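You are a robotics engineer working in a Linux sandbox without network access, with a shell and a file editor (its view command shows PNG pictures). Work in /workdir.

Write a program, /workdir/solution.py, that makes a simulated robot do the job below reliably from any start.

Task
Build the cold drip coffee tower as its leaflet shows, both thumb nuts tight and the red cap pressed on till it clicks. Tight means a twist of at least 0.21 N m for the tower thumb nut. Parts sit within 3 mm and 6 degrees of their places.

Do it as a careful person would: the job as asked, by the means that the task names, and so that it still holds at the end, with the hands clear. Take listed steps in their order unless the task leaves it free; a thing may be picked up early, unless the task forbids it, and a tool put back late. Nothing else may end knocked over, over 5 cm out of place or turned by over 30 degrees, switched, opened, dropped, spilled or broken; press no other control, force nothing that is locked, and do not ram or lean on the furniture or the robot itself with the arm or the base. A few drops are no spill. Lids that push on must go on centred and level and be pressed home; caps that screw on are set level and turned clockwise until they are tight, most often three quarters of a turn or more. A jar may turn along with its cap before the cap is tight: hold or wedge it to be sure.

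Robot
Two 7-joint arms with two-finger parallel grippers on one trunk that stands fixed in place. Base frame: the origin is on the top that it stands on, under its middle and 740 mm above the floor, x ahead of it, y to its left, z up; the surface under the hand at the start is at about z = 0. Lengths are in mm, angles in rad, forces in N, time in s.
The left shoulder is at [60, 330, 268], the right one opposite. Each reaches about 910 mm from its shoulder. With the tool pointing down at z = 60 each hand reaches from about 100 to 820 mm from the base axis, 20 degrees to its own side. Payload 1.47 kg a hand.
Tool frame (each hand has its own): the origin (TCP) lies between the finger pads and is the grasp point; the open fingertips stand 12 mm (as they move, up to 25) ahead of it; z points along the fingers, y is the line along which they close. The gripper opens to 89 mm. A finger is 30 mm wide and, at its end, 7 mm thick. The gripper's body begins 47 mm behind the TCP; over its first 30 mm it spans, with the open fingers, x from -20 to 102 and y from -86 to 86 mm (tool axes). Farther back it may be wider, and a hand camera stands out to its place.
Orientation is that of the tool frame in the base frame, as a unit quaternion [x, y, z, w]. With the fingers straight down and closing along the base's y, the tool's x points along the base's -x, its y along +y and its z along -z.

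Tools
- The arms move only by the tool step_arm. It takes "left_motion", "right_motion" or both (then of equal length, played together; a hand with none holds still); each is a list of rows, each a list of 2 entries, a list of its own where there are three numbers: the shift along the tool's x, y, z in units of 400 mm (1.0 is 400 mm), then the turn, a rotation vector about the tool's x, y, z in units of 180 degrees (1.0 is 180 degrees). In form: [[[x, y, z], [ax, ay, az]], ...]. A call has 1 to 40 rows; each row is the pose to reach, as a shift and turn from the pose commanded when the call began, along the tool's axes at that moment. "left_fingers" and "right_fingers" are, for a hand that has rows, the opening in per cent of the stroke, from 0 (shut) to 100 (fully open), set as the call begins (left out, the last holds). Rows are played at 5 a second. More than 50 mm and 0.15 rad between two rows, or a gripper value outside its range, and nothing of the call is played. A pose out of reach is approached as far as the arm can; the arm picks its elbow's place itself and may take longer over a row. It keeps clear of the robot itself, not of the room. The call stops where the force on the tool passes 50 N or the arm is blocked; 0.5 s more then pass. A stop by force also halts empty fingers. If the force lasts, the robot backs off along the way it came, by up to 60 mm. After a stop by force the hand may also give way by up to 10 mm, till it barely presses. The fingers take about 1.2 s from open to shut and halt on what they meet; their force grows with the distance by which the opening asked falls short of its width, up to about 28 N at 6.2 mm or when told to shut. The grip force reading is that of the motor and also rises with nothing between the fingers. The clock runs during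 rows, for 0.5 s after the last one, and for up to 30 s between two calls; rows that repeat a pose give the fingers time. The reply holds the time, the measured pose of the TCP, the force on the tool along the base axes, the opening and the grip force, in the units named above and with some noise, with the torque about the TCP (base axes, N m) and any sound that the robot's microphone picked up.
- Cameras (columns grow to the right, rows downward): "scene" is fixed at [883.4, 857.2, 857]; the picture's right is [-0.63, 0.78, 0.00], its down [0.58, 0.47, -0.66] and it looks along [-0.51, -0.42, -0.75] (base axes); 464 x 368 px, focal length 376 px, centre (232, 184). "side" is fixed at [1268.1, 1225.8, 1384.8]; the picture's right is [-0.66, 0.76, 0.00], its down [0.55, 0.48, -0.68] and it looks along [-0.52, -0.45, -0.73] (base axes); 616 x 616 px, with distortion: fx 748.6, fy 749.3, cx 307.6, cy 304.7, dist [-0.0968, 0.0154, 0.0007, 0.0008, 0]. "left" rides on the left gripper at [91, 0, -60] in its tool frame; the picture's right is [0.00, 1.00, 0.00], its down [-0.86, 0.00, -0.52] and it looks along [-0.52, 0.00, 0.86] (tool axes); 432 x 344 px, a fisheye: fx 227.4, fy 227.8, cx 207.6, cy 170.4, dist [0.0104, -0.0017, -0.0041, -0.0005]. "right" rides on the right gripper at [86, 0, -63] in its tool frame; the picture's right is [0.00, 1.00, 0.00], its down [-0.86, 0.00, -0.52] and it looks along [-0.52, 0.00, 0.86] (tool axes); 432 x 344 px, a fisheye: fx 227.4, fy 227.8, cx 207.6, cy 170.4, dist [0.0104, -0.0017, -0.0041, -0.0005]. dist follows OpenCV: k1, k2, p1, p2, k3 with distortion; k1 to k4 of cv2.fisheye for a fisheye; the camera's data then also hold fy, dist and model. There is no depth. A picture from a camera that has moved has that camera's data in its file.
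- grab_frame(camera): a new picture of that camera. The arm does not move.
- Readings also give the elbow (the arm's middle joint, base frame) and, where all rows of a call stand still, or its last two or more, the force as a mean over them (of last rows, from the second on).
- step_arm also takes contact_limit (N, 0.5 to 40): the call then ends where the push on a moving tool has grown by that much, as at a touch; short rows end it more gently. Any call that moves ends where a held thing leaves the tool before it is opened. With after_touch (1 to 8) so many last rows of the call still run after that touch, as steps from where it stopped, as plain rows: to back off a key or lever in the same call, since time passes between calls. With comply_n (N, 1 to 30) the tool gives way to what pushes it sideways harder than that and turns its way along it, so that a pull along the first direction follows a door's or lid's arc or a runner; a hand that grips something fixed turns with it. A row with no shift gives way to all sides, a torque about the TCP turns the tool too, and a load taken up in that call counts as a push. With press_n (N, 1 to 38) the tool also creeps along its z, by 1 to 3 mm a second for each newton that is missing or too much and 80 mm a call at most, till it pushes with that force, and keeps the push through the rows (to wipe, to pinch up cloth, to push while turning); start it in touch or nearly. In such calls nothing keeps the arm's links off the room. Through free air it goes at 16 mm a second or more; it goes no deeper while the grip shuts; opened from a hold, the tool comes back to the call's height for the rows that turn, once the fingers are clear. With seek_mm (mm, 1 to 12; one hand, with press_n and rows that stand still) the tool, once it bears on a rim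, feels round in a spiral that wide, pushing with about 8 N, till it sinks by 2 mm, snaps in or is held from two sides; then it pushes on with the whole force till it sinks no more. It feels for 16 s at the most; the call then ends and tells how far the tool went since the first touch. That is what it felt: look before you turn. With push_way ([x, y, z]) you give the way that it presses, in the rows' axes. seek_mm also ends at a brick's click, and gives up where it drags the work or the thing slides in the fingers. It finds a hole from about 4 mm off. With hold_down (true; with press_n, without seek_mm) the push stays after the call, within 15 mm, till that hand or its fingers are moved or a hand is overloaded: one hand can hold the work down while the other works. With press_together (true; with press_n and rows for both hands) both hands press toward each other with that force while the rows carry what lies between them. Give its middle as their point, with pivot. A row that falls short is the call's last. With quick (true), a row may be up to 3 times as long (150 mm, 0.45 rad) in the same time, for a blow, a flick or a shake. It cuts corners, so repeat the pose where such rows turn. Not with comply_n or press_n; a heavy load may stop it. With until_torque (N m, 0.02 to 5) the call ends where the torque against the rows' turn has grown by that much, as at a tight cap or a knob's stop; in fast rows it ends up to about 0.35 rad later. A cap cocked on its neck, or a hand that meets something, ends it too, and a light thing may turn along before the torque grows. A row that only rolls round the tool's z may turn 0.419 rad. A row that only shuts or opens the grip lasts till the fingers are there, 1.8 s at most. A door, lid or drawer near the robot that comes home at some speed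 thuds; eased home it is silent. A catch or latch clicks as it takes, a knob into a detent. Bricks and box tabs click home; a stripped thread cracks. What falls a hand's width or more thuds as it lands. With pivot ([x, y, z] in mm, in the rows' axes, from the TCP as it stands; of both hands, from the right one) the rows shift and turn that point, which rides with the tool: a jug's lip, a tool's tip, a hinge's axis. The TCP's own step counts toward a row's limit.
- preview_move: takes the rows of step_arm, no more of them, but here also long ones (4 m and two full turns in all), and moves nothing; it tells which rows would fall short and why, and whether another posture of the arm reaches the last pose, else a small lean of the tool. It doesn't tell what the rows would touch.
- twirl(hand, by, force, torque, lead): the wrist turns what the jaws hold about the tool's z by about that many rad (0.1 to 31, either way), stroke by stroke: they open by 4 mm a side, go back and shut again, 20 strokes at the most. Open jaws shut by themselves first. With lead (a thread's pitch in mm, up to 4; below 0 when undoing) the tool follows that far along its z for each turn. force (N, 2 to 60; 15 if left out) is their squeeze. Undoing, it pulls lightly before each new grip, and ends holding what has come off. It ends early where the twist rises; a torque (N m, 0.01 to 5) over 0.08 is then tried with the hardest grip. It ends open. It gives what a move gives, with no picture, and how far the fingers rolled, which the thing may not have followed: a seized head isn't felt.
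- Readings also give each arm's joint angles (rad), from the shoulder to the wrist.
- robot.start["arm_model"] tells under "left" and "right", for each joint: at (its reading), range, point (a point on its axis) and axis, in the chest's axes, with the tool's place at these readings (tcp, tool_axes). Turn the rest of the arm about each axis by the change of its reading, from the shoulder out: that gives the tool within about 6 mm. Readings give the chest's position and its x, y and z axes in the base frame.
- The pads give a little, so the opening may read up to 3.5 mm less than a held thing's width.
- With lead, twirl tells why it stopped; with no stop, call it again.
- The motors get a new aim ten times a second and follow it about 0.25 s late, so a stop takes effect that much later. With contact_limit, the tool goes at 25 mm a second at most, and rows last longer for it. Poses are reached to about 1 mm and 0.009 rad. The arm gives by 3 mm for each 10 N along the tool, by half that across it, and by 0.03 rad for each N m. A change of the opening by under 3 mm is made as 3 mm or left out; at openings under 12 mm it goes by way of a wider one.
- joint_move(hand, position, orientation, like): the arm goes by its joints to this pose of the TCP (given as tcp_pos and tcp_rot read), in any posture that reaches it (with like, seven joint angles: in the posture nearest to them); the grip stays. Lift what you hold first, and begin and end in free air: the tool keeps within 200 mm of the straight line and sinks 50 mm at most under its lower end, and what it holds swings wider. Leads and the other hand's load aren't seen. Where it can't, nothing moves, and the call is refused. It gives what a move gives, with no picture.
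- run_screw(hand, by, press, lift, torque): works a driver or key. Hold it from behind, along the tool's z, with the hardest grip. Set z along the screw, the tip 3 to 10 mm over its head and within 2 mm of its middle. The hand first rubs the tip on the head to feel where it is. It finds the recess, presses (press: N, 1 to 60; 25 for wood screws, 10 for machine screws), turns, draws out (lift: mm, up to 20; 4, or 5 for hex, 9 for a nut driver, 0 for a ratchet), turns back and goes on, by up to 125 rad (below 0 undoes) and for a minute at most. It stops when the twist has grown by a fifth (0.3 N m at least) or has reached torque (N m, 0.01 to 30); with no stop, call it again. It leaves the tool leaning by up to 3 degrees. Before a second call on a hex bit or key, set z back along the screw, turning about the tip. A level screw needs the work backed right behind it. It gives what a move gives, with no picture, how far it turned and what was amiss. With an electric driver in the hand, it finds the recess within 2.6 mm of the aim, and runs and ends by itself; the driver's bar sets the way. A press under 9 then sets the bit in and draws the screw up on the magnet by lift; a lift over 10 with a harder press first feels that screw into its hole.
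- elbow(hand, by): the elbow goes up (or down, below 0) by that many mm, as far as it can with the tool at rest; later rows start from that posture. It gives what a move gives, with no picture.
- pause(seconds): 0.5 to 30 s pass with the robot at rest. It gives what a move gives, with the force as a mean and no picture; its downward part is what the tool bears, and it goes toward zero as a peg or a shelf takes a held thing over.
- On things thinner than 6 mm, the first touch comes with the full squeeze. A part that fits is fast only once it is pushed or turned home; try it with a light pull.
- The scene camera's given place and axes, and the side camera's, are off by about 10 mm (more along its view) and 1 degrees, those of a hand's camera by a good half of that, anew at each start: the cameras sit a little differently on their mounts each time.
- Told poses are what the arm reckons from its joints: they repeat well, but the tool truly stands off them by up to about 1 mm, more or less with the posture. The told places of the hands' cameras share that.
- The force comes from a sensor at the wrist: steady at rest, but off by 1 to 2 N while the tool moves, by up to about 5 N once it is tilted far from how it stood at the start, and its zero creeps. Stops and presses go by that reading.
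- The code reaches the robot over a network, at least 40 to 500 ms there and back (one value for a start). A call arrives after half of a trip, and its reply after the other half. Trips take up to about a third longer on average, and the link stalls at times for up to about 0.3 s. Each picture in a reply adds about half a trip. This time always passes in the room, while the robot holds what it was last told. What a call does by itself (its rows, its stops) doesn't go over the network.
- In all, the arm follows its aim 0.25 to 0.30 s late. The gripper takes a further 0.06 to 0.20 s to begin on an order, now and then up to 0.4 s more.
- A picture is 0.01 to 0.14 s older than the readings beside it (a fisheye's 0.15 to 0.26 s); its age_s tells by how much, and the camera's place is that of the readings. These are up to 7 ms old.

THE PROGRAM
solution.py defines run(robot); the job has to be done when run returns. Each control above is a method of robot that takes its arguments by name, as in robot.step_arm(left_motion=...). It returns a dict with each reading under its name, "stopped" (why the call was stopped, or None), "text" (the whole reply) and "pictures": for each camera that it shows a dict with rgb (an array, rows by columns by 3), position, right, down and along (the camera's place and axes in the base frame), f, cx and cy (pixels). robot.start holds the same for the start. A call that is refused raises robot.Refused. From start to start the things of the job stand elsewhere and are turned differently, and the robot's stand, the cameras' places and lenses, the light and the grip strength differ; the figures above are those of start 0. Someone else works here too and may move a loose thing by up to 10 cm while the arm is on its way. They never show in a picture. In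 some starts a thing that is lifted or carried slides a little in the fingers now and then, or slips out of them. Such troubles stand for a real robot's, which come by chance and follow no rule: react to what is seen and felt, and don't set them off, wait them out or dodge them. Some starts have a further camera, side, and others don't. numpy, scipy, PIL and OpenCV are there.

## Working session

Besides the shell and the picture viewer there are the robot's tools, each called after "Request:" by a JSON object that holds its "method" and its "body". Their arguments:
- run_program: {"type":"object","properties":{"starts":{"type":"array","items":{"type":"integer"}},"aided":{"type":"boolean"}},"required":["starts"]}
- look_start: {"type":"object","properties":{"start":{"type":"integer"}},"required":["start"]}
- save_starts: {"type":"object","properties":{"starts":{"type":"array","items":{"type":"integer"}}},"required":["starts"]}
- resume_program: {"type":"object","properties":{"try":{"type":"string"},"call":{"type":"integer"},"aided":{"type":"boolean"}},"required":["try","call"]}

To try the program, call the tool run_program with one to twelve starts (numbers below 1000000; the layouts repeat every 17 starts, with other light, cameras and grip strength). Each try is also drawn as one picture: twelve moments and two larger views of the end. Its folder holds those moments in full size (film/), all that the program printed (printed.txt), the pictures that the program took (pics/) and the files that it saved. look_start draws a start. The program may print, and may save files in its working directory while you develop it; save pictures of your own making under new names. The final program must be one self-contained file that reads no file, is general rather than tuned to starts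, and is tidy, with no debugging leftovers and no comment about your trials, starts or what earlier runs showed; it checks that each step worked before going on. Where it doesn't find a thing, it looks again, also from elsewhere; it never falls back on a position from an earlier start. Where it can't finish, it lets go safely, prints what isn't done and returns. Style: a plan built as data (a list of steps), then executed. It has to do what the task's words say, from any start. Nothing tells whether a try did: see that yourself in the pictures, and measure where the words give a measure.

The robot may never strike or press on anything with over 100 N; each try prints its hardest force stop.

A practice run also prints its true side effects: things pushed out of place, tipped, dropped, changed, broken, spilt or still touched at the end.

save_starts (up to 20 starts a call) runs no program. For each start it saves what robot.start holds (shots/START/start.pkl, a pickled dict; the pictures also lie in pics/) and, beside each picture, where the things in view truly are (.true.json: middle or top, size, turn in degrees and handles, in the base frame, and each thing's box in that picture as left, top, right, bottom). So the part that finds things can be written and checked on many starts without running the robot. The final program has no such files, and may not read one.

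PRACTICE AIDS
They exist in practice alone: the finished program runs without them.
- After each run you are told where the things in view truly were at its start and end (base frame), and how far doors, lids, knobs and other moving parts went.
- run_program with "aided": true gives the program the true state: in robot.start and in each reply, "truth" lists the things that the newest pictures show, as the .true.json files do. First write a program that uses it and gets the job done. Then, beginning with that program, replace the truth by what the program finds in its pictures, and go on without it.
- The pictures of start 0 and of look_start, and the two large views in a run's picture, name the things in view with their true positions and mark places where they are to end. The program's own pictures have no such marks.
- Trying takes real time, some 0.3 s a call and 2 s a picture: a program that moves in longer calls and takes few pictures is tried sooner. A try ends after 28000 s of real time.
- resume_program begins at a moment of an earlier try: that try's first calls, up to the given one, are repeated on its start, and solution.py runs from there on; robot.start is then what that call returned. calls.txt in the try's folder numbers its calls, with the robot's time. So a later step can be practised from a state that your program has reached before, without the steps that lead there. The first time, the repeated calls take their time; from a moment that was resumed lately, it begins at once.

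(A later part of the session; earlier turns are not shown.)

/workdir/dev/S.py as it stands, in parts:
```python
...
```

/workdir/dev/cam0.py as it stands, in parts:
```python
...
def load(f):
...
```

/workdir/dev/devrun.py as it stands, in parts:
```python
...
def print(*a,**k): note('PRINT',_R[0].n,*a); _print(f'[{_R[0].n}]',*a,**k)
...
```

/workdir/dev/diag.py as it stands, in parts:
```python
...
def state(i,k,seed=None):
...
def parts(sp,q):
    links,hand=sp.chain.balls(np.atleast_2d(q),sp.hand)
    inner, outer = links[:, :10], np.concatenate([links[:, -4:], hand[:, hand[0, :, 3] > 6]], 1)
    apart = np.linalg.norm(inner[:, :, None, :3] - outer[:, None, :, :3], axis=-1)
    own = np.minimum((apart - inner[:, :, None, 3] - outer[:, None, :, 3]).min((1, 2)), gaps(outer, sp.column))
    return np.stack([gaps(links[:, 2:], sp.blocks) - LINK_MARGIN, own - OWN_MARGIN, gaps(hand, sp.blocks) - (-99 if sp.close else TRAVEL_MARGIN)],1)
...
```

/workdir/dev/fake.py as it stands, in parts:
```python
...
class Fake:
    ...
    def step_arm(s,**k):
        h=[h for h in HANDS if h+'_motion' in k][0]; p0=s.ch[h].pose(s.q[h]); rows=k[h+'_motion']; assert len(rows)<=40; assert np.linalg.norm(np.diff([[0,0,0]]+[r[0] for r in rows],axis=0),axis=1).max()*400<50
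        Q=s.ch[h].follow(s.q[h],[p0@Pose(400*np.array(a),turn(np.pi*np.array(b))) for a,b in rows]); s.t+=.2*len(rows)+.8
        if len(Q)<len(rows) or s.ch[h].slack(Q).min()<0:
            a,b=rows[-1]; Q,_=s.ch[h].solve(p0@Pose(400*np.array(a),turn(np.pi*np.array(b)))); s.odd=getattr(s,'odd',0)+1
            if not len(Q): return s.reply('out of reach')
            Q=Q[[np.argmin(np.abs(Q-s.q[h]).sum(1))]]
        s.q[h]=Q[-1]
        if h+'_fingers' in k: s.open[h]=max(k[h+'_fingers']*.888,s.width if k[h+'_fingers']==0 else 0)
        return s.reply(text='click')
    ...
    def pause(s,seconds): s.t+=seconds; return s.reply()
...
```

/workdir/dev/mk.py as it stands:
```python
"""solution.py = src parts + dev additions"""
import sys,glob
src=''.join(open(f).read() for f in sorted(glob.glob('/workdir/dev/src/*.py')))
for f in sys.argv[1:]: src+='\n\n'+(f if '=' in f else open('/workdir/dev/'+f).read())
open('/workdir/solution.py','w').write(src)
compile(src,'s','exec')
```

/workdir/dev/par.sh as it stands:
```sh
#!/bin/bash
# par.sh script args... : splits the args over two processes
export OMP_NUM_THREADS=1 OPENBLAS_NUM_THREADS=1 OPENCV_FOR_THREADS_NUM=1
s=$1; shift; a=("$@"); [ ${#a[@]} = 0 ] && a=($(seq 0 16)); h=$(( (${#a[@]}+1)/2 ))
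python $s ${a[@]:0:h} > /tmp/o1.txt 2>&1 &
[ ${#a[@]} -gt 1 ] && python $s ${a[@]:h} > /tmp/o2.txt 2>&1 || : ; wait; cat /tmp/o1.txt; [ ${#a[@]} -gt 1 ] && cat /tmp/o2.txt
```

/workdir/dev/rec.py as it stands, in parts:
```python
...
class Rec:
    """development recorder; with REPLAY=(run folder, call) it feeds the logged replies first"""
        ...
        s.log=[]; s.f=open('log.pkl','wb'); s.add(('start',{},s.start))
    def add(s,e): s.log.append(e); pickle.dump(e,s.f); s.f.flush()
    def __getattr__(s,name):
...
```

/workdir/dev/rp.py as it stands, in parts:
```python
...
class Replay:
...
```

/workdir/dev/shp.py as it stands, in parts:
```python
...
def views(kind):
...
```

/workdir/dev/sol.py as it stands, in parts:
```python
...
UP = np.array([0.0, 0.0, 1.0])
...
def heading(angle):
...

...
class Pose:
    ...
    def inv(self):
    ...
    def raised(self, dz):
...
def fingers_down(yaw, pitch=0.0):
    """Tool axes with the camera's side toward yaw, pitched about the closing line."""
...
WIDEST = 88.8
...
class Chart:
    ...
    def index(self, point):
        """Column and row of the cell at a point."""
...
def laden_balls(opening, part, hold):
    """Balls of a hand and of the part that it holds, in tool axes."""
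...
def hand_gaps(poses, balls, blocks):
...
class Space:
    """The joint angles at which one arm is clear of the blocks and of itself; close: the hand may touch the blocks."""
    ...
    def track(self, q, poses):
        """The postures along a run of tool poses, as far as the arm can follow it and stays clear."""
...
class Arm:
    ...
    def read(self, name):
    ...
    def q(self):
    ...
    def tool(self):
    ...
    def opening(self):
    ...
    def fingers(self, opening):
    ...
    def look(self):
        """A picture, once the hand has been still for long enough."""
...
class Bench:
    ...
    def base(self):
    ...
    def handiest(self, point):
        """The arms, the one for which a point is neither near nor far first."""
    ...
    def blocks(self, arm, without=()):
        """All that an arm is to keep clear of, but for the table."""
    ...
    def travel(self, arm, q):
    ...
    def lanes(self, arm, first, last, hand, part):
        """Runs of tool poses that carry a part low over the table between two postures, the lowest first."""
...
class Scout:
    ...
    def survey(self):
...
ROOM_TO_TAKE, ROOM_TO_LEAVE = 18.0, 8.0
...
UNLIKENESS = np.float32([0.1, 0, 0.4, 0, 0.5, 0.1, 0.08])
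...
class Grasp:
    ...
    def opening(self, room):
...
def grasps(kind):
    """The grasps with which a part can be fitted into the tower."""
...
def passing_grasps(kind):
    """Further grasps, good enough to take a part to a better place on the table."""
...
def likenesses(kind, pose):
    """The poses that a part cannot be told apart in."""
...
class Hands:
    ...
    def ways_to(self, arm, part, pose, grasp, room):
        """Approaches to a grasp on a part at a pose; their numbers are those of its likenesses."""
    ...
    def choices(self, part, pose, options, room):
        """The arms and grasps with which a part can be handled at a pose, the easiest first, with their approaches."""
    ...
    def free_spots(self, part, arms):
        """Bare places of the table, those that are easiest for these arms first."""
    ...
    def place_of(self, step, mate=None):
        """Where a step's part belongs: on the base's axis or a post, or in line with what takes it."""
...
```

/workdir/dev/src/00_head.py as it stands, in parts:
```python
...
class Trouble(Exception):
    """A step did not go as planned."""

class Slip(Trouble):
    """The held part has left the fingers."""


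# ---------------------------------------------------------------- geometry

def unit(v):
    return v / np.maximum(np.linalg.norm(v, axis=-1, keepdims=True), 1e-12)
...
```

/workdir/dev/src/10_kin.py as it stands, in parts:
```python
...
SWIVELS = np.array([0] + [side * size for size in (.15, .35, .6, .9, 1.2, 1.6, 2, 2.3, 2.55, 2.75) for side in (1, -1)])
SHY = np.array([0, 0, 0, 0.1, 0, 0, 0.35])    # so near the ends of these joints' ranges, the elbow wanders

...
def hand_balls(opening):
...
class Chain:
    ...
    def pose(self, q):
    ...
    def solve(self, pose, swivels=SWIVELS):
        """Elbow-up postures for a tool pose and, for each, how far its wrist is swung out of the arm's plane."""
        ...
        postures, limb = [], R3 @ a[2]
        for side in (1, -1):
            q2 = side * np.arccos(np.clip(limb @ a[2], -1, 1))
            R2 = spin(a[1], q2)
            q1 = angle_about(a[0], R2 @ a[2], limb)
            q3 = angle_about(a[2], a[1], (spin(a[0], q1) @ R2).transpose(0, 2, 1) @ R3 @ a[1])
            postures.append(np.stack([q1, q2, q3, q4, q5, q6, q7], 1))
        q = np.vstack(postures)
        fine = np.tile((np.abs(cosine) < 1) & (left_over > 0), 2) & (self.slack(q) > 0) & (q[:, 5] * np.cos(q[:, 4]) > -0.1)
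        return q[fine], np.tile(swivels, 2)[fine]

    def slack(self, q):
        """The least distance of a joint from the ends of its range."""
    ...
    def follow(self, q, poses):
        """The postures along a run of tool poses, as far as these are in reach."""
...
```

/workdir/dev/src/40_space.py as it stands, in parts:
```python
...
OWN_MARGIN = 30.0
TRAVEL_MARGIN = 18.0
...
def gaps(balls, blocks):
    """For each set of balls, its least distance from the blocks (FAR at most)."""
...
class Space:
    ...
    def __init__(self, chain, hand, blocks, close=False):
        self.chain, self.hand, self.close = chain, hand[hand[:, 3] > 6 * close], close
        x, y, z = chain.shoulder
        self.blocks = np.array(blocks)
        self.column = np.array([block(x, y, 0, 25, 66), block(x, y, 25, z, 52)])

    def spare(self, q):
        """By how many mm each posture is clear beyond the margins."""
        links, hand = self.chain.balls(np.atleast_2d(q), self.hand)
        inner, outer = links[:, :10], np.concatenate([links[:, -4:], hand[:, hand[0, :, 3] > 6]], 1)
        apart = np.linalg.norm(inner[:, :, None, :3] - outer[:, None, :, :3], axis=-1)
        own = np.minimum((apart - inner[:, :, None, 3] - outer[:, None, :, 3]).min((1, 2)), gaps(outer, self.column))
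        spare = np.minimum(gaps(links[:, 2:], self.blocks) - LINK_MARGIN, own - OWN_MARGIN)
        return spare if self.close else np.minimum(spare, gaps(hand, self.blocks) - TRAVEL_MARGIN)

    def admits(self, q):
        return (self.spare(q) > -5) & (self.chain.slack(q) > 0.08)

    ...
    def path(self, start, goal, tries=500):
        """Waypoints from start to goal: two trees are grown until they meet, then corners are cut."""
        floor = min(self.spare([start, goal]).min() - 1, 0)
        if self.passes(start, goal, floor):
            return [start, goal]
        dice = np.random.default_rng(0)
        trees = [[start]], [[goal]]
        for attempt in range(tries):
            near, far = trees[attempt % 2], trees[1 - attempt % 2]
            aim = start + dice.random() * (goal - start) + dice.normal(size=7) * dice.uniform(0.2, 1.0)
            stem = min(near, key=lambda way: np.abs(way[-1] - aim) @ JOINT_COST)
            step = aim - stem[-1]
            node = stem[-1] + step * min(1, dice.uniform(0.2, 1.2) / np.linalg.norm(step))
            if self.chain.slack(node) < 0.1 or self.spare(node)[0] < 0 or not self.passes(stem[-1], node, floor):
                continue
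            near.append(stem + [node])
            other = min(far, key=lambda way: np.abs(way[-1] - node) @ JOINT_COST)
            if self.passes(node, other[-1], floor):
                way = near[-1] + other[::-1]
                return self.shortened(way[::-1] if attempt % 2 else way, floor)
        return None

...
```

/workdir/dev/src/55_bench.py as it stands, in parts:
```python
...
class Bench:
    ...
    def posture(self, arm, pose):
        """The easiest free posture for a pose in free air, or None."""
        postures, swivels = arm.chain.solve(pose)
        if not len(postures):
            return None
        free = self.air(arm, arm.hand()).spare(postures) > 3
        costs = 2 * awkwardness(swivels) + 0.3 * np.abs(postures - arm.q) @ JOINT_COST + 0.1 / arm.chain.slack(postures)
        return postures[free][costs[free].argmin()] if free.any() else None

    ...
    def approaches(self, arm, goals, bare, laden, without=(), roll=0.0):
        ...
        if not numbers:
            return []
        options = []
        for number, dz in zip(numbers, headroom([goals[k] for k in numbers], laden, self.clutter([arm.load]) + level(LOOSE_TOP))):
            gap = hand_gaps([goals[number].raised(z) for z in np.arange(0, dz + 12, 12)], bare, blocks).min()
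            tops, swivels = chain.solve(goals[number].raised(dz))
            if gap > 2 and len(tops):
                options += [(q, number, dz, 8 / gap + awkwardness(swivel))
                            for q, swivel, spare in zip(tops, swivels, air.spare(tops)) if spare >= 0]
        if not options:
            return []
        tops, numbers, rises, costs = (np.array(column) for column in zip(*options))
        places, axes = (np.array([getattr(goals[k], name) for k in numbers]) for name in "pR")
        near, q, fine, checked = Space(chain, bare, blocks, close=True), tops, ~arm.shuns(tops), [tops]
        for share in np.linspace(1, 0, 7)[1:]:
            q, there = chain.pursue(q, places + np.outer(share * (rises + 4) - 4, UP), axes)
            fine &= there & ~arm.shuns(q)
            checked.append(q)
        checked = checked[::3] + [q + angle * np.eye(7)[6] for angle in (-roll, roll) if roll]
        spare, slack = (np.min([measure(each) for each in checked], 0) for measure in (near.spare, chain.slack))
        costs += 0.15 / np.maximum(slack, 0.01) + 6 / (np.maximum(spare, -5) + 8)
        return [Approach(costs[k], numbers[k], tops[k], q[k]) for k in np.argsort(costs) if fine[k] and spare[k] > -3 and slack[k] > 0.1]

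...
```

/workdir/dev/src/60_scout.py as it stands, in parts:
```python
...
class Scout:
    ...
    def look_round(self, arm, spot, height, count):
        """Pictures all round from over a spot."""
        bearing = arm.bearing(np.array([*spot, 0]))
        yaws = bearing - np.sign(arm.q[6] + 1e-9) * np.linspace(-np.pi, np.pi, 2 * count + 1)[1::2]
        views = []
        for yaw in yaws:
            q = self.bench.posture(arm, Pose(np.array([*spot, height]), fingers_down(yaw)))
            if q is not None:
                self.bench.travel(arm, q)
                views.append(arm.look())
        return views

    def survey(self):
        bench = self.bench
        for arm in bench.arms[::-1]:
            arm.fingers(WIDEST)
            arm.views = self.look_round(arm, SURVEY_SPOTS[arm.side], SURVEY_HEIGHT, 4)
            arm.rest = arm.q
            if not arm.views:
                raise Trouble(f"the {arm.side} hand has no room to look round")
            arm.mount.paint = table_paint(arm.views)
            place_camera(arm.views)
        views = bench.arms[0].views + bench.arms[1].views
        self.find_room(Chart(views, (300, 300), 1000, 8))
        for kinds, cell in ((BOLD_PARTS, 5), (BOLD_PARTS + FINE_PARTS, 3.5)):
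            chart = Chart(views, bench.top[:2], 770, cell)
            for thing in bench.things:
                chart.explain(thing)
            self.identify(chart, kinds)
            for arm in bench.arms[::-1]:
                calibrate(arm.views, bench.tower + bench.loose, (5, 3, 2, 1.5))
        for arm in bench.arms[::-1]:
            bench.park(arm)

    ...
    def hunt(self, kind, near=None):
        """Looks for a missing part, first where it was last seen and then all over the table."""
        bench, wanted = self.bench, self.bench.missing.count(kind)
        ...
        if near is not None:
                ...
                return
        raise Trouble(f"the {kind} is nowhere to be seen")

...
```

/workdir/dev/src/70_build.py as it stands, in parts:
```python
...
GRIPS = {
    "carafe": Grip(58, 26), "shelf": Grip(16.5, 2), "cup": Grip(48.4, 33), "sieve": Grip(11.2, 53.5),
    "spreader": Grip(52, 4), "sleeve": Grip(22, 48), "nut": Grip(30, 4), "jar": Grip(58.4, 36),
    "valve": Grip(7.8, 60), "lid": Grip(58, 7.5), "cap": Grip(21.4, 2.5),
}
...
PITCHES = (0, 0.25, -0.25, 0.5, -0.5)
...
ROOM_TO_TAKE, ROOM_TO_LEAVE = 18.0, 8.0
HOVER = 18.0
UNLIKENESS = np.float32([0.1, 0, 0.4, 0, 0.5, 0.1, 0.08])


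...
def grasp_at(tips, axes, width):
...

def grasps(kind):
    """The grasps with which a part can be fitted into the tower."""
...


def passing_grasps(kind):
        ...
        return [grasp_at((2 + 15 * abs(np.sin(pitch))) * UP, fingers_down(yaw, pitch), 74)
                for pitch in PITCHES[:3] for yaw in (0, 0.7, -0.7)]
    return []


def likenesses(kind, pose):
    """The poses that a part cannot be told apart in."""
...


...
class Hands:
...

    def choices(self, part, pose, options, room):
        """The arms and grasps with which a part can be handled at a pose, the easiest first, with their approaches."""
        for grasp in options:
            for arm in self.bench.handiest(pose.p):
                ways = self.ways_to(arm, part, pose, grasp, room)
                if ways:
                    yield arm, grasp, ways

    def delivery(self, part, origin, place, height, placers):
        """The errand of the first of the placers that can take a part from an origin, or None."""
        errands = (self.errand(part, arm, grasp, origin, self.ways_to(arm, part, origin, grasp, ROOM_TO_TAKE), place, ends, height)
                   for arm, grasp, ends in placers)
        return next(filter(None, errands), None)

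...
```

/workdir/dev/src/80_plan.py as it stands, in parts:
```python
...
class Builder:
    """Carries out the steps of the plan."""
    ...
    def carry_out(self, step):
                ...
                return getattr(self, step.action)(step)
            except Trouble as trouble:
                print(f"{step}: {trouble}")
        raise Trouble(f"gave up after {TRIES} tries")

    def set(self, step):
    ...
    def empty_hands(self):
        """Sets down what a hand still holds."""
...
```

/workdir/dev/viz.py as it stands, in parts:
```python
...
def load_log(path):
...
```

```bash
cd /workdir/dev; python - <<'E'
p='src/10_kin.py'; s=open(p).read()
s=s.replace("SHY = np.array([0, 0, 0, 0.1, 0, 0, 0.35])    # so near the ends of these joints' ranges, the elbow wanders","SHY = np.array([0.08, 0.08, 0.08, 0.1, 0.08, 0.08, 0.4])    # how far the joints stay from the ends of their ranges")
s=s.replace(" & (q[:, 5] * np.cos(q[:, 4]) > -0.1)","")
open(p,'w').write(s)
p='src/40_space.py'; s=open(p).read()
s=s.replace("(self.chain.slack(q) > 0.08)","(self.chain.slack(q) > 0)").replace("self.chain.slack(node) < 0.1 or","self.chain.slack(node) < 0 or")
open(p,'w').write(s)
p='src/55_bench.py'; s=open(p).read()
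s=s.replace("air.spare(tops)) if spare >= 0]","air.spare(tops)) if spare > -4]")
s=s.replace("costs += 0.15 / np.maximum(slack, 0.01) + 6 / (np.maximum(spare, -5) + 8)","costs += 0.15 / (np.maximum(slack, 0) + 0.06) + 6 / (np.maximum(spare, -4) + 7)")
s=s.replace("spare[k] > -3 and slack[k] > 0.1]","spare[k] > -4 and slack[k] > 0.02]")
s=s.replace("0.1 / arm.chain.slack(postures)","0.1 / (arm.chain.slack(postures) + 0.1)")
open(p,'w').write(s)
p='src/70_build.py'; s=open(p).read()
s=s.replace('''                for pitch in PITCHES[:3] for yaw in (0, 0.7, -0.7)]
    return []''','''                for pitch in PITCHES[:3] for yaw in (0, 0.7, -0.7)]
    grip = GRIPS[kind]
    return [grasp_at(grip.tips * UP, fingers_down(0, pitch), grip.width) for pitch in (-0.8, 0.8) if grip.tips > 20]''')
open(p,'w').write(s)
p='fake.py'; s=open(p).read()
s=s.replace("s.ch[h].slack(Q).min()<0:","s.ch[h].slack(Q).min()<-.06:")
open(p,'w').write(s)
E
time ./par.sh fake.py
```

```text
0 None [332. 394.] car:L she:L cup:L sie:L spr:L sle:L sle:Ls3 she:fLs6f nut:fLf tig nut:Ls3 tig jar:L val:L lid:L cap:L pre | sim 861s 285 calls odd 0 cpu 33s
1 None [350. 310.] car:fLf she:L cup:L sie:L spr:L sle:L sle:L she:L nut:L-0.5 tig nut:L tig jar:L val:L lid:L cap:L pre | sim 834s 267 calls odd 0 cpu 35s
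2 None [303. 314.] car:L she:L cup:Ls7 [[set the sieve: there is no room to pass the sieve on]] spr:Ls5 sle:fLs4f sle:fLf she:L nut:L tig nut:Ls3 tig jar:Ls8 val:Ls7 lid:Ls5 cap:Ls5 pre | sim 901s 308 calls odd 0 cpu 194s
3 None [272. 326.] car:fLf she:fLf cup:Ls5 sie:Ls8 spr:Ls7 sle:Ls4 sle:Ls4 she:Ls5 nut:Ls2 tig nut:Ls9 tig jar:Ls4 val:L+0.2s2 lid:Ls3 cap:Ls5 pre | sim 1030s 364 calls odd 0 cpu 30s
4 None [263. 292.] car:fLs4f she:Ls3 cup:L sie:Ls4 spr:Ls6 sle:L sle:L+0.2s2 she:Ls10 nut:L tig nut:Ls9 tig jar:Ls6 val:L lid:Ls9 cap:Ls7 pre | sim 992s 347 calls odd 0 cpu 36s
5 None [313. 115.] car:L she:L cup:L sie:L spr:L sle:L sle:R she:L nut:fLf tig nut:R tig jar:L val:L lid:fL-0.2s4f cap:L pre | sim 883s 294 calls odd 0 cpu 25s
6 None [267. 394.] car:fLf she:L cup:L sie:Ls3 spr:fLf sle:fLf sle:L [[set the shelf: no arm can take the shelf there]] nut:Ls10 tig nut:L tig jar:Ls8 val:Ls5 lid:Ls6 cap:Ls7 pre | sim 949s 325 calls odd 0 cpu 31s
7 None [531. 228.] car:fL+0.5f she:L cup:L sie:L spr:fLf sle:L sle:L she:R>L nut:L tig nut:L tig jar:L val:L lid:L cap:L pre | sim 905s 302 calls odd 0 cpu 31s
8 None [285. 299.] car:fLf she:Ls3 cup:fLf sie:fLf spr:fLf sle:Ls1 sle:L she:Ls3 nut:fLf tig nut:L tig jar:Ls8 val:L+0.2 lid:L+0.2 cap:Ls7 pre | sim 925s 315 calls odd 0 cpu 46s
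9 None [274. 402.] car:L she:L cup:L sie:Ls7 spr:L sle:fLf sle:L+0.2s9 she:Ls5 nut:L tig nut:fLf tig jar:Ls6 val:Ls7 lid:Ls7 cap:Ls6 pre | sim 983s 343 calls odd 0 cpu 43s
10 None [195.   2.] car:R she:fLs5f cup:R sie:fRf spr:R sle:L sle:L she:L nut:L tig nut:R tig jar:R val:R lid:fLf cap:L pre | sim 955s 328 calls odd 0 cpu 36s
11 None [281. 324.] car:fLf she:fLf cup:Ls5 sie:Ls7 spr:Ls8 sle:Ls3 sle:Ls4 she:Ls4 nut:Ls3 tig nut:R tig jar:Ls4 val:Ls4 lid:Ls4 cap:Ls5 pre | sim 997s 349 calls odd 0 cpu 27s
12 None [240. 285.] car:fLf she:L+0.2s3>L cup:L sie:L spr:L sle:R sle:fLs4f she:L nut:R tig nut:L tig jar:R val:L lid:fLf cap:L pre | sim 998s 343 calls odd 0 cpu 44s
13 None [406. 297.] car:L she:L cup:L sie:L spr:L sle:L sle:L she:L nut:L tig nut:L tig jar:fLs2f val:L lid:L cap:L pre | sim 825s 263 calls odd 0 cpu 29s
14 None [286. 296.] car:fLf she:L cup:Ls6 sie:Ls5 spr:Ls5 sle:L+0.2 sle:L she:Ls5 nut:fLf tig nut:L tig jar:Ls7 val:fLf lid:Ls9 cap:Ls8 pre | sim 971s 336 calls odd 0 cpu 44s
15 None [291. 283.] car:fLs2f she:fLs2f cup:Ls3 sie:Ls4 spr:L sle:fLf sle:L she:fLs8f nut:fLf tig nut:L tig jar:Ls6 val:Ls6 lid:Ls6 cap:Ls3 pre | sim 972s 338 calls odd 0 cpu 34s
16 None [244. 301.] car:fLs3f she:fLf cup:fLs3f sie:R spr:fLs3f sle:L+0.2s2 sle:R she:fLs1f nut:fLf tig nut:Ls4 tig jar:fLf val:fLs5f lid:fLf cap:L+0.2s2 pre | sim 1054s 379 calls odd 0 cpu 67s
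real	7m43.886s
user	12m50.403s
sys	0m14.955s
```

```bash
cd /workdir/dev; cat > t19.py <<'E'
from diag import *
b=state(2,3); B=b.bench; H=b.hands; part=[p for p in B.loose if p.kind=='sieve'][0]
pk=list(H.choices(part,part.pose,grasps('sieve')+passing_grasps('sieve'),ROOM_TO_TAKE))
for arm,g,w in pk: print(arm.side,g.tool.R[2,0],len(w),round(w[0].cost,2),w[0].top,w[0].bottom)
arm,g,w=pk[0]; spots=H.free_spots(part,[arm,arm]); print([s.p for s in spots])
hand=laden_balls(g.width,part,g.tool.inv())
for spot in spots[:3]:
    e=H.ways_to(arm,part,spot,g,ROOM_TO_LEAVE); print(spot.p,len(e))
    if not e: continue
    last=min(e,key=lambda x:x.cost+np.abs(x.bottom-w[0].bottom)@UNLIKENESS).top; print(last)
    sp=Space(arm.chain,hand,B.blocks(arm,[part]),True)
    for P in B.lanes(arm,w[0].bottom,last,hand,part):
        out=sp.track(w[0].bottom,P); f=arm.chain.follow(w[0].bottom,P); print(len(P),len(out),len(sp.track(last,P[::-1])),hand_gaps(P,hand,B.blocks(arm,B.things)).min(),max(p.p[2] for p in P),P[min(len(out),len(P)-1)].p, f[min(len(out),len(f)-1)],parts(sp,f[min(len(out),len(f)-1)]))
E
python t19.py; python diag.py 6,7,pick | grep left
```

```text
left -0.479425538604203 11 2.43 [ 2.21  0.83 -2.04  2.56 -2.85 -1.33  1.93] [ 1.91  0.8  -1.52  2.67 -2.57 -0.97  1.94]
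left -0.7173560908995228 17 1.43 [ 0.12 -0.59  0.58  2.67 -0.04  1.71 -0.49] [ 0.02 -0.17  0.72  2.82 -0.12  1.23 -0.23]
left 0.7173560908995228 5 2.93 [ 0.33  0.12  0.43  2.44  2.93 -1.39 -0.09] [ 0.41  0.53  0.39  2.42  2.79 -1.07  0.15]
[array([250.,   0.,   0.]), array([200., -50.,   0.]), array([250., -50.,   0.]), array([450., 250.,   0.]), array([450., 200.,   0.]), array([450., 400.,   0.]), array([ 200., -100.,    0.]), array([250.,  50.,   0.]), array([300.,  50.,   0.]), array([200.,   0.,   0.]), array([450., 350.,   0.]), array([350., 600.,   0.])]
[250.   0.   0.] 219
[ 0.76  0.34 -0.1   1.83 -2.61 -1.22 -2.2 ]
42 0 18 60.0 200.29724420853336 [175.49 292.    86.99] [ 1.97  0.79 -1.59  2.66 -2.62 -1.01  1.95] [[ 20.55  -5.95 125.82]]
41 0 14 60.0 200.29724420853336 [175.49 292.    87.29] [ 1.97  0.79 -1.59  2.66 -2.62 -1.01  1.95] [[ 20.76  -5.95 125.88]]
53 0 16 60.0 315.0 [175.49 292.    87.2 ] [ 1.97  0.79 -1.59  2.66 -2.62 -1.01  1.95] [[ 20.75  -5.95 125.86]]
55 0 14 60.0 320.0 [175.49 292.    87.27] [ 1.97  0.79 -1.59  2.66 -2.62 -1.01  1.95] [[ 20.77  -5.95 125.88]]
[200. -50.   0.] 177
[ 1.69 -0.56 -0.49  2.76 -0.75  0.49 -2.39]
31 0 29 60.0 200.27543292289943 [175.49 292.    87.26] [ 1.97  0.79 -1.59  2.66 -2.62 -1.01  1.95] [[ 20.77  -5.95 125.87]]
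33 0 14 60.0 200.27543292289943 [175.49 292.    87.26] [ 1.97  0.79 -1.59  2.66 -2.62 -1.01  1.95] [[ 20.77  -5.95 125.87]]
35 0 33 60.0 215.0 [175.49 292.    86.93] [ 1.97  0.79 -1.59  2.66 -2.62 -1.01  1.95] [[ 20.5   -5.95 125.81]]
49 0 47 60.0 315.0 [175.49 292.    87.26] [ 1.97  0.79 -1.59  2.66 -2.62 -1.01  1.95] [[ 20.77  -5.95 125.87]]
[250. -50.   0.] 216
[ 0.91  0.46 -0.18  1.66 -2.56 -1.25 -2.13]
42 0 20 60.0 200.28991646253985 [175.49 292.    87.1 ] [ 1.97  0.79 -1.59  2.66 -2.62 -1.01  1.95] [[ 20.65  -5.95 125.84]]
41 0 16 60.0 200.28991646253985 [175.49 292.    87.23] [ 1.97  0.79 -1.59  2.66 -2.62 -1.01  1.95] [[ 20.77  -5.95 125.87]]
53 0 14 60.0 315.0 [175.49 292.    87.11] [ 1.97  0.79 -1.59  2.66 -2.62 -1.01  1.95] [[ 20.66  -5.95 125.84]]
57 0 14 60.0 320.0 [175.49 292.    87.16] [ 1.97  0.79 -1.59  2.66 -2.62 -1.01  1.95] [[ 20.71  -5.95 125.85]]
left [ 88. 187.   0.] 146 146 0.0 {'air own': (23, -1.9), 'air link': (15, -11.1), 'slack j5': (1, -10.8)}
left [ 88. 187.   0.] 146 146 0.0 {'slack j4': (2, -15.6), 'air link': (19, -12.4), 'air own': (14, -11.4), 'follow': (1, 0.0), 'slack j5': (2, -14.8)}
left [ 88. 187.   0.] 146 146 0.0 {'air own': (17, -5.6), 'air link': (18, -7.0)}
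left [ 88. 187.   0.] 146 146 0.0 {'air own': (33, -28.4), 'air link': (7, -66.6)}
left [ 88. 187.   0.] 146 146 0.0 {'air own': (27, -10.1), 'air link': (13, -19.4)}
left [ 88. 187.   0.] 146 146 0.2 {'air own': (23, -0.7), 'air link': (13, -11.9)}
left [ 88. 187.   0.] 146 146 0.2 {'air own': (18, -21.2), 'air link': (16, -21.8)}
left [ 88. 187.   0.] 146 146 0.2 {'air own': (16, -32.2), 'air link': (6, -52.6), 'noik': (1, 0.0)}
left [ 88. 187.   0.] 146 146 -0.2 {'air own': (13, -4.2), 'air link': (25, -5.7), 'slack j4': (2, -12.4)}
left [ 88. 187.   0.] 146 146 -0.2 {'air link': (18, -21.9), 'air own': (16, -21.2)}
left [ 88. 187.   0.] 146 146 -0.2 {'noik': (1, 0.0), 'slack j4': (5, -6.6), 'air link': (15, -11.8), 'air own': (7, -8.3)}
```

```bash
cd /workdir/dev; cat > t20.py <<'E'
from diag import *
b=state(6,7); B=b.bench; H=b.hands; part=[p for p in B.loose if p.kind=='shelf'][0]
print([a.rest for a in B.arms])
G=[('wall',at,p,grasp_at(28.6*heading(at)+(2+15*abs(np.sin(p)))*UP,fingers_down(at+s*np.pi/2,p),16.5)) for at,s in ((np.radians(80),1),(np.radians(100),-1)) for p in (0,.25,-.25)]
G+=[('across',y,p,grasp_at((2+15*abs(np.sin(p)))*UP,fingers_down(y,p),74)) for p in (0,.25,-.25) for y in (0,.7,-.7)]
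G+=[('arm',x,p,grasp_at(np.array([x,0,2+15*abs(np.sin(p))]),fingers_down(0,p),25)) for p in (0,.25,-.25,.5,-.5) for x in (-70,70)]
for arm in B.arms:
  rows=[]
  for n,u,p,g in G:
    o=g.opening(18); bare=hand_balls(o); sp=Space(arm.chain,bare,B.blocks(arm,[part]),True)
    for L in likenesses('shelf',part.pose):
        goal=L@g.tool; gap=hand_gaps([goal.raised(z) for z in range(0,130,12)],bare,sp.blocks).min()
        Q,S=arm.chain.solve(goal)
        for q,s in zip(Q,S):
            f=arm.chain.follow(q,[goal.raised(z) for z in (0,30,60,90,120)])
            if len(f)<5: continue
            P=parts(sp,f); rows.append((min(P[:,:2].min(),gap-5,100*arm.chain.slack(f).min()),n,round(u,1),p,s,q,P[0,:2],P[-1,:2],round(gap),round(arm.chain.slack(f).min(),2)))
  rows.sort(key=lambda r:-r[0]); print(arm.side)
  for r in rows[:8]: print(*r)
E
python t20.py
```

```text
[array([-1.  , -0.22, -0.  ,  1.58, -0.  ,  1.79,  0.  ]), array([-1.  , -0.22, -0.  ,  1.58, -0.  ,  1.79,  0.  ])]
left
30.0 arm 70 -0.5 0.15 [-0.76  0.41  1.6   2.75 -0.31  0.93  0.6 ] [42. 30.] [42. 30.] 60 0.31
30.0 arm 70 -0.5 0.35 [-0.75  0.64  1.55  2.73 -0.55  1.02  0.8 ] [42. 30.] [42. 30.] 60 0.33
30.0 arm 70 -0.5 0.6 [-0.75  1.01  1.52  2.69 -0.84  1.25  1.05] [42. 30.] [42. 30.] 60 0.37
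22.241798647723222 arm 70 -0.5 -2.3 [-0.09  1.1   1.31  2.35  2.32 -1.15 -1.85] [42. 30.] [42. 30.] 60 0.22
21.70268917269982 arm -70 0.5 2.3 [-1.56 -0.66  2.31  2.31 -2.49 -1.02 -0.39] [39.52 30.  ] [42. 30.] 60 0.22
19.836598217490263 arm -70 0.5 0.35 [-0.75  0.64  1.55  2.73 -0.55  1.02 -2.34] [42. 30.] [42.   19.84] 60 0.31
18.903285835834005 arm 70 -0.5 -2.55 [ 0.02  0.86  1.12  2.3   2.54 -1.   -2.1 ] [42. 30.] [42. 30.] 60 0.19
12.737451471377852 arm 70 -0.25 -2.0 [-0.19  1.1   1.52  2.61  2.05 -1.11 -1.49] [42. 30.] [42.   12.74] 60 0.22
right
30.0 arm 70 -0.25 0.0 [ 0.53  0.49  0.76  2.27 -0.2   0.45  1.99] [42. 30.] [42. 30.] 46 0.67
30.0 arm 70 -0.25 0.15 [ 0.39  0.56  0.89  2.26 -0.4   0.48  2.14] [42. 30.] [42. 30.] 46 0.52
30.0 arm 70 -0.25 -0.15 [0.7  0.42 0.6  2.27 0.01 0.44 1.84] [42. 30.] [42. 30.] 46 0.79
30.0 arm 70 -0.25 0.35 [ 0.24  0.71  1.04  2.23 -0.69  0.57  2.34] [42. 30.] [42. 30.] 46 0.32
30.0 arm 70 -0.25 -0.35 [1.01 0.37 0.31 2.27 0.29 0.46 1.64] [42. 30.] [42. 30.] 46 0.79
30.0 arm 70 -0.25 -0.6 [ 1.57  0.37 -0.24  2.24  0.64  0.55  1.39] [42. 30.] [42. 30.] 46 0.82
30.0 arm 70 -0.25 -0.15 [-2.44 -0.42 -2.54  2.27  0.01  0.44  1.84] [42. 30.] [42. 30.] 46 0.39
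30.0 arm 70 -0.5 0.0 [ 0.08  0.8   1.08  2.3  -0.46  0.42  2.01] [42. 30.] [42. 30.] 60 0.64
```

```bash
cd /workdir/dev; python - <<'E'
p='src/70_build.py'; s=open(p).read()
a=s.index('def grasps(kind)'); b=s.index('def likenesses(')
s=s[:a]+'''def leaning_grasp(tips, yaw, pitch, width):
    """A grasp across a part's axis; where the fingers have to stay high for their lean, their lower half grips."""
    axes, least = fingers_down(yaw, pitch), 2 + 15 * abs(np.sin(pitch))
    aside = 6 * np.sign(axes[2, 0]) * (least > tips + 4)
    return grasp_at(max(tips, least) * UP + aside * heading(yaw), axes, width)


def grasps(kind):
    """The grasps with which a part can be fitted into the tower."""
    grip = GRIPS[kind]
    if kind == "shelf":
        return [grasp_at(28.6 * heading(at) + grip.tips * UP, fingers_down(at + side * np.pi / 2), grip.width)
                for at, side in ((np.radians(80), 1), (np.radians(100), -1))]
    return [leaning_grasp(grip.tips, 0, pitch, grip.width) for pitch in PITCHES]


def passing_grasps(kind):
    """Further grasps, good enough to take a part to a better place on the table."""
    grip = GRIPS[kind]
    if kind == "shelf":
        return [leaning_grasp(grip.tips, yaw, pitch, 74) for pitch in PITCHES for yaw in (0, 0.7, -0.7)]
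    return [leaning_grasp(grip.tips, 0, pitch, grip.width) for pitch in (-0.8, 0.8)]


'''+s[b:]
a=s.index('    def choices(self'); b=s.index('    def delivery(')
s=s[:a]+'''    def choices(self, part, pose, options, room):
        """The arms and grasps with which a part can be handled at a pose, with their approaches; strained ones last."""
        strained = []
        for grasp in options:
            for arm in self.bench.handiest(pose.p):
                ways = self.ways_to(arm, part, pose, grasp, room)
                if ways and ways[0].cost < STRAINED + 8 / room:
                    yield arm, grasp, ways
                elif ways:
                    strained.append((arm, grasp, ways))
        yield from sorted(strained, key=lambda choice: choice[2][0].cost)

'''+s[b:]
s=s.replace("HOVER = 18.0\n","HOVER = 18.0\nSTRAINED = 1.8\n")
open(p,'w').write(s)
E
python t19.py | head -12; time ./par.sh fake.py 2 6
```

```text
left -0.7173560908995228 17 1.43 [ 0.12 -0.59  0.58  2.67 -0.04  1.71 -0.49] [ 0.02 -0.17  0.72  2.82 -0.12  1.23 -0.23]
left -0.479425538604203 11 2.43 [ 2.21  0.83 -2.04  2.56 -2.85 -1.33  1.93] [ 1.91  0.8  -1.52  2.67 -2.57 -0.97  1.94]
left 0.7173560908995228 5 2.93 [ 0.33  0.12  0.43  2.44  2.93 -1.39 -0.09] [ 0.41  0.53  0.39  2.42  2.79 -1.07  0.15]
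[array([250.,   0.,   0.]), array([200., -50.,   0.]), array([250., -50.,   0.]), array([450., 250.,   0.]), array([450., 200.,   0.]), array([450., 400.,   0.]), array([ 200., -100.,    0.]), array([250.,  50.,   0.]), array([300.,  50.,   0.]), array([200.,   0.,   0.]), array([450., 350.,   0.]), array([350., 600.,   0.])]
[250.   0.   0.] 147
[ 0.68  0.52  0.47  1.55 -0.13  1.92  0.15]
26 0 24 60.0 195.80209821110827 [178.71 287.04  82.66] [ 0.04 -0.25  0.71  2.81 -0.08  1.29 -0.28] [[ 21.88  -5.95 116.09]]
29 0 27 60.0 210.0 [178.71 287.04  82.33] [ 0.04 -0.25  0.71  2.81 -0.08  1.29 -0.28] [[ 21.88  -5.95 116.04]]
33 0 31 60.0 220.0 [178.71 287.04  82.34] [ 0.04 -0.25  0.71  2.81 -0.08  1.29 -0.28] [[ 21.88  -5.95 116.05]]
47 0 45 60.0 310.0 [178.71 287.04  82.74] [ 0.04 -0.25  0.71  2.81 -0.08  1.29 -0.28] [[ 21.88  -5.95 116.1 ]]
[200. -50.   0.] 120
[0.4  0.55 0.75 1.63 0.1  1.75 0.65]
2 None [303. 314.] car:L she:L cup:Ls7 [[set the sieve: there is no room to pass the sieve on]] spr:Ls5 sle:fLs4f sle:fLf she:L nut:L tig nut:Ls3 tig jar:Ls8 val:Ls7 lid:Ls5 cap:Ls5 pre | sim 901s 308 calls odd 0 cpu 246s
6 None [267. 394.] car:fLf she:L cup:L sie:Ls3 spr:fLf sle:fLf sle:L she:L-0.5>Ls8 nut:Ls10 tig nut:L tig jar:Ls8 val:Ls5 lid:Ls6 cap:Ls7 pre | sim 1038s 364 calls odd 0 cpu 64s
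real	4m7.254s
user	5m6.261s
sys	0m3.562s
```

```bash
cd /workdir/dev; python - <<'E'
p='src/40_space.py'; s=open(p).read()
s=s.replace('''        self.chain, self.hand, self.close = chain, hand[hand[:, 3] > 6 * close], close
''','''        bare, load = np.split(hand, [len(hand_balls(0))])
        self.bulk = np.vstack([bare[bare[:, 3] > 6], load - [0, 0, 0, OWN_MARGIN - 12]])
        self.chain, self.hand, self.close = chain, self.bulk if close else np.vstack([self.bulk, hand]), close
''')
s=s.replace('''        inner, outer = links[:, :10], np.concatenate([links[:, -4:], hand[:, hand[0, :, 3] > 6]], 1)
''','''        inner, outer = links[:, :10], np.concatenate([links[:, -4:], hand[:, :len(self.bulk)]], 1)
''')
s=s.replace("gaps(hand, self.blocks) - TRAVEL_MARGIN)","gaps(hand[:, len(self.bulk):], self.blocks) - TRAVEL_MARGIN)")
open(p,'w').write(s)
s=open('diag.py').read()
s=s.replace("hand[:, hand[0, :, 3] > 6]]","hand[:, :len(sp.bulk)]]")
open('diag.py','w').write(s)
E
time ./par.sh fake.py 2 19 20 21 22 23 24 25 26 27 28 29
```

```text
2 None [303. 314.] car:L she:L cup:Ls7 sie:L-0.7>L spr:Ls6 sle:fLs4f sle:fLf she:L nut:L tig nut:Ls3 tig jar:Ls8 val:Ls7 lid:Ls5 cap:Ls5 pre | sim 971s 339 calls odd 0 cpu 30s
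2 19 [296. 334.] car:fLf she:L cup:Ls6 sie:L-0.7>L spr:Ls5 sle:fLf sle:fLf she:L nut:Ls7 tig nut:Ls8 tig jar:Ls8 val:Ls2 lid:Ls5 cap:Ls5 pre | sim 1014s 356 calls odd 0 cpu 32s
3 20 [265. 350.] car:fLf she:fLs7f cup:Ls9 sie:Ls5 spr:Ls7 sle:Ls4 sle:Ls4 she:Ls5 nut:Ls3 tig nut:Ls3 tig jar:Ls5 val:L+0.2s4 lid:Ls4 cap:Ls6 pre | sim 1063s 382 calls odd 0 cpu 26s
4 21 [270. 322.] car:fLf she:L cup:fLf sie:L spr:fLs3f sle:Ls4 sle:Ls6 she:Ls6 nut:R tig nut:Ls7 tig jar:Ls6 val:Ls9 lid:Ls9 cap:Ls7 pre | sim 1047s 377 calls odd 0 cpu 27s
5 22 [285.  91.] car:R she:fRs5f cup:fRs3f sie:R spr:R sle:L sle:L she:fLs4f [[set the nut on one post: there is no free path for the right arm]] tig [[set the nut on the other post: no arm can take the nut there]] tig jar:R val:L lid:fLf cap:L pre | sim 865s 291 calls odd 0 cpu 63s
6 23 [278. 398.] car:fLf she:L cup:L sie:L spr:fLf sle:L sle:fL+0.2s5f she:fR-0.2f>L nut:L tig nut:fL+0.2f tig jar:Ls4 val:Ls5 lid:Ls6 cap:Ls8 pre | sim 1032s 364 calls odd 0 cpu 47s
7 24 [558. 235.] car:fL+0.5s7f she:L cup:L sie:L spr:fL+0.2f sle:L sle:L she:R>L nut:L tig nut:Ls5 tig jar:L val:L lid:L cap:L pre | sim 943s 320 calls odd 0 cpu 67s
8 25 [292. 299.] car:L-0.5 she:Ls2 cup:Ls6 sie:Ls7 spr:L sle:Ls5 sle:Ls6 she:L nut:L tig nut:Ls8 tig jar:Ls9 val:L+0.2 lid:L+0.2 cap:L pre | sim 969s 332 calls odd 0 cpu 37s
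9 26 [305. 429.] car:L she:L cup:Ls5 sie:Ls4 spr:Ls5 sle:fLf sle:L she:Ls5 nut:Ls4 tig nut:L tig jar:L val:Ls2 lid:Ls2 cap:L pre | sim 900s 305 calls odd 0 cpu 24s
10 27 [220.  18.] car:R she:fLf cup:R sie:fRf spr:R sle:R sle:L [[set the shelf: no arm can take the shelf there]] nut:R tig nut:L tig jar:R val:R lid:L cap:L pre | sim 889s 298 calls odd 0 cpu 28s
11 28 [257. 327.] car:fLf she:Ls9 cup:Ls6 sie:Ls7 spr:Ls8 sle:Ls3 sle:Ls4 she:Ls4 nut:Ls3 tig nut:Ls4 tig jar:Ls4 val:Ls4 lid:Ls4 cap:Ls4 pre | sim 1009s 353 calls odd 0 cpu 30s
12 29 [227. 278.] car:L-0.5 [[set the shelf: there is no room to pass the shelf on]] cup:Ls7 sie:L spr:L sle:fLs4f sle:L she:L nut:L tig nut:L tig jar:L val:L lid:L cap:L pre | sim 838s 269 calls odd 0 cpu 43s
real	3m51.297s
user	7m26.218s
sys	0m10.111s
```

```bash
cd /workdir/dev; python - <<'E'
p='src/00_head.py'; s=open(p).read()
s=s.replace('''class Slip(Trouble):
    """The held part has left the fingers."""
''','''class Slip(Trouble):
    """The held part has left the fingers."""


class Lost(Trouble):
    """A part is nowhere on the table."""
''')
open(p,'w').write(s)
p='src/60_scout.py'; s=open(p).read()
s=s.replace('raise Trouble(f"the {kind} is nowhere to be seen")','raise Lost(f"the {kind} is nowhere to be seen")')
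s=s.replace('''                self.bench.travel(arm, q)
                views.append(arm.look())''','''                self.bench.travel(arm, q)
                if arm.opening < WIDEST - 1:
                    arm.fingers(WIDEST)
                views.append(arm.look())''')
s=s.replace("            arm.fingers(WIDEST)\n            arm.views =","            arm.views =")
open(p,'w').write(s)
p='src/80_plan.py'; s=open(p).read()
s=s.replace('''            except Trouble as trouble:
                print(f"{step}: {trouble}")
        raise''','''            except Lost:
                raise
            except Trouble as trouble:
                print(f"{step}: {trouble}")
        raise''')
open(p,'w').write(s)
E
cat > devrun.py <<'E'
np.set_printoptions(precision=1, suppress=True, linewidth=200)
_run=run; _carry=Builder.carry_out; STOP=None; SKIP=set(); _R=[None]; _B=[None]
def note(*a): open('notes.txt','a').write(' '.join(map(str,a))+'\n')
_KEY={'base':'base','carafe':'carafe','shelf':'shelf','cup':'cup','sieve':'sieve','spreader':'spreader','sleeve':'sleeve','nut':'nut','jar':'water jar','valve':'drip valve','lid':'lid','cap':'cap'}
def true_of(kind,p):
    for n,k,r in _R[0].log[::-1]:
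        if n=='grab_frame':
            T=[t for t in r.get('truth',[]) if t['name'].endswith(_KEY[kind])]
            if not T: return '(no truth)'
            t=min(T,key=lambda t:np.linalg.norm(np.r_[t['centre'][:2],t['foot_top_z'][0]]-p)); return f"err {p-np.r_[t['centre'][:2],t['foot_top_z'][0]]} true z {t['foot_top_z'][0]} tilt {t['tilt']}"
def _dump(tag,**k):
    B=_B[0].bench; P=lambda p:None if p is None else (p.p,p.R)
    with open('looks.pkl','ab') as f: pickle.dump(dict(tag=tag,n=_R[0].n,tower=[(t.kind,P(t.pose)) for t in B.tower],loose=[(t.kind,P(t.pose)) for t in B.loose],furniture=[(t.kind,P(t.pose)) for t in B.furniture],top=B.top,room=B.room,missing=list(B.missing),arms=[dict(mount=P(a.mount.pose),paint=a.mount.paint,hold=P(a.hold),load=a.load and B.loose.index(a.load) if a.load in B.loose else None,rest=a.rest) for a in B.arms],**k),f)
def _wrap(cls,name,say):
    f=getattr(cls,name)
    def g(self,*a,**k):
        if name in('inspect','sight_load','confirm','sight'): _dump(name)
        r=f(self,*a,**k); note('  ',_R[0].n,name,*say(self,r,*a)); return r
    setattr(cls,name,g)
_wrap(Builder,'inspect',lambda s,r,arm,part,*a:(part.kind,round(float(r[0]),2),'seen-thought',r[1].p-part.pose.p,true_of(part.kind,r[1].p)))
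_wrap(Hands,'sight_load',lambda s,r,arm,*a:(round(float(r),2),'hold',arm.hold.p,'tilt',round(np.degrees(arm.load.pose.tilt),1),true_of(arm.load.kind,arm.load.pose.p)))
_wrap(Hands,'confirm',lambda s,r,arm,part:(arm.side,true_of(part.kind,part.pose.p)))
_wrap(Hands,'sight',lambda s,r,arm,step:('place-base',r.p-s.place_of(step).p,'base',true_of('base',s.bench.base.pose.p)))
_wrap(Hands,'lower',lambda s,r,arm,*a:(round(float(r),1),'F',arm.read('contact_force')))
_wrap(Scout,'follow_tower',lambda s,r,v:(round(float(r),2),))
_wrap(Hands,'carry',lambda s,r,arm,*a:(arm.side,np.round(arm.q,1)))
def _co(self,step):
    R=self.bench.link.robot; _B[0]=self
    if STOP and str(step).startswith(STOP): raise Trouble('dev stop')
    note(f'== {R.n} {self.bench.link.reading["time_s"]:.0f}s {step}'); _dump('step',step=str(step))
    if step.kind in SKIP: return
    try: return _carry(self,step)
    except Trouble as e:
        print('GAVE UP',step,e)
        if step.kind in('shelf','sleeve') : raise
        SKIP.update({'cup':['sieve','spreader'],'jar':['valve','lid','cap'],'valve':['cap'],'cap':['cap']}.get(step.kind,[]))
        if step.kind=='nut' and step.action=='set': SKIP.add('nut')
        self.empty_hands()
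Builder.carry_out=_co
_print=print
def print(*a,**k):
    note('PRINT',_R[0].n,*a); _print(f'[{_R[0].n}]',*[str(x)[:170] for x in a],**k)
    if 'slipped' in str(a):
        _R[0].pause(seconds=3)
        for c in ('scene','left'): _R[0].grab_frame(camera=c)
def run(robot):
    _R[0]=Rec(robot)
    _run(_R[0])
E
python mk.py rec.py devrun.py; grep -n "sound\|click\|heard" -i /workdir/runs/020_start119/printed.txt | head; python - <<'E'
from viz import *
for r in ('020_start119','020_start120','020_start122'):
    log=load_log(r); keys=set()
    for n,k,x in log:
        keys|=set(x)
        if 'sound' in str(list(x)) or 'heard' in str(list(x)): print(r,n,{a:b for a,b in x.items() if 'sound' in a or 'hear' in a})
    print(keys)
E
```

```text
{'left_elbow', 'text', 'left_mean force', 'stopped in row 8 (left hand)', 'stopped in row 21 (left hand)', 'chest axes', 'stopped in row 9 (left hand)', 'left_joint angles', 'stopped in row 10 (left hand)', 'time_s', 'left_gripper_force', 'stopped in row 7 (left hand)', 'stopped in row 6 (left hand)', 'stopped', 'right_mean force', 'left_tcp_rot', 'right_tcp_pos', 'right_joint angles', 'stopped in row 2 (left hand)', 'left_opening', 'arm_model', 'truth', 'stopped in row 4 (left hand)', 'left_tcp_pos', 'right_gripper_force', 'taken', 'left hand out of reach, approached as far as the arm can', "left joints allow a turn about the tool's z of", 'left_contact_force', 'stopped in row 5 (left hand)', 'chest position', 'left_moment', 'stopped in row 3 (left hand)', "right joints allow a turn about the tool's z of", 'right_opening', 'right_tcp_rot', 'pictures', 'right_elbow', 'right_contact_force', 'right_moment'}
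020_start120 joint_move {'heard': 'thud, thud'}
{'left_elbow', 'text', 'left_mean force', 'stopped in row 8 (left hand)', 'chest axes', 'left_joint angles', 'stopped in row 10 (left hand)', 'time_s', 'left_gripper_force', 'stopped in row 6 (left hand)', 'stopped', 'right_mean force', 'left_tcp_rot', 'right_tcp_pos', 'right_joint angles', 'stopped (left hand)', 'left_opening', 'arm_model', 'truth', 'stopped in row 4 (left hand)', 'left_tcp_pos', 'right_gripper_force', 'taken', "left joints allow a turn about the tool's z of", 'left_contact_force', 'stopped in row 5 (left hand)', 'chest position', 'left_moment', 'heard', 'stopped in row 3 (left hand)', "right joints allow a turn about the tool's z of", 'right_opening', 'right_tcp_rot', 'pictures', 'right_elbow', 'right_contact_force', 'right_moment'}
{'left_elbow', 'text', 'left_mean force', 'chest axes', 'left_joint angles', 'stops so far', 'time_s', 'left_gripper_force', 'stopped in row 10 (left hand)', 'the left forearm leant on something, up to 7 N', 'stopped', 'right_mean force', 'left_tcp_rot', 'hardest press of base, trunk or arm so far', 'the left forearm leant on something, up to 40 N', 'right_tcp_pos', 'right_joint angles', 'the left forearm leant on something, up to 57 N', 'stopped (left hand)', 'left_opening', 'the left forearm leant on something, up to 138 N', 'arm_model', 'truth', 'left_tcp_pos', 'right_gripper_force', 'taken', "left joints allow a turn about the tool's z of", 'left_contact_force', 'the left forearm leant on something, up to 56 N', 'the left forearm leant on something, up to 29 N', 'chest position', 'left_moment', "right joints allow a turn about the tool's z of", 'right_opening', 'right_tcp_rot', 'pictures', 'the left forearm leant on something, up to 54 N', 'right_elbow', 'right_contact_force',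 'right_moment'}
```

```bash
cd /workdir/dev; python - <<'E'
s=open('rec.py').read()
s=s.replace("def add(s,e): s.log.append(e); pickle.dump(e,s.f); s.f.flush()","def add(s,e): s.log.append((e[0],None,{'truth':e[2].get('truth',[])})); pickle.dump(e,s.f); s.f.flush()")
open('rec.py','w').write(s)
E
cat > t21.py <<'E'
from rp import *
import resource,time
R=Replay('020_start120',40); R.log=R.log[:41]; print(resource.getrusage(0).ru_maxrss/1e3)
V,T,leaf,log=survey(3); b=Builder(R); B=b.bench
for a in B.arms:
    a.views=[v for v in V if v.hand==a.side]; a.mount=a.views[0].mount
b.scout.look_round=lambda arm,*a:arm.views; B.park=lambda a:None; t=time.time(); print(resource.getrusage(0).ru_maxrss/1e3)
b.scout.survey(); print(B.missing,time.time()-t,resource.getrusage(0).ru_maxrss/1e3)
E
python t21.py; df -h /workdir | tail -1; ls -la /workdir/runs/020_start119/; cat /sys/fs/cgroup/memory.max 2>/dev/null; free -m
```

```text
164.548
180.344
[] 28.292722463607788 270.644
/dev/vda        252G  2.6G   79G   4% /
total 34252
drwxr-xr-x  4 agent agent     4096 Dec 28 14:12 .
drwxr-xr-x 44 agent agent     4096 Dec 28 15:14 ..
-rw-r--r--  1 agent agent     8181 Jan  1  1970 calls.txt
drwxr-xr-x  2 agent agent     4096 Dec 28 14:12 film
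-rw-r--r--  1 agent agent  1338529 Jan  1  1970 film.png
-rw-r--r--  1 agent agent 33612310 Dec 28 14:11 log.pkl
-rw-r--r--  1 agent agent     1088 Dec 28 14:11 notes.txt
drwxr-xr-x  2 agent agent     4096 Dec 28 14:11 pics
-rw-r--r--  1 agent agent      776 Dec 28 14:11 printed.txt
-rw-r--r--  1 agent agent    80194 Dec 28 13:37 solution.py
               total        used        free      shared  buff/cache   available
Mem:            3984         341        3450          13         413        3643
Swap:              0           0           0
```

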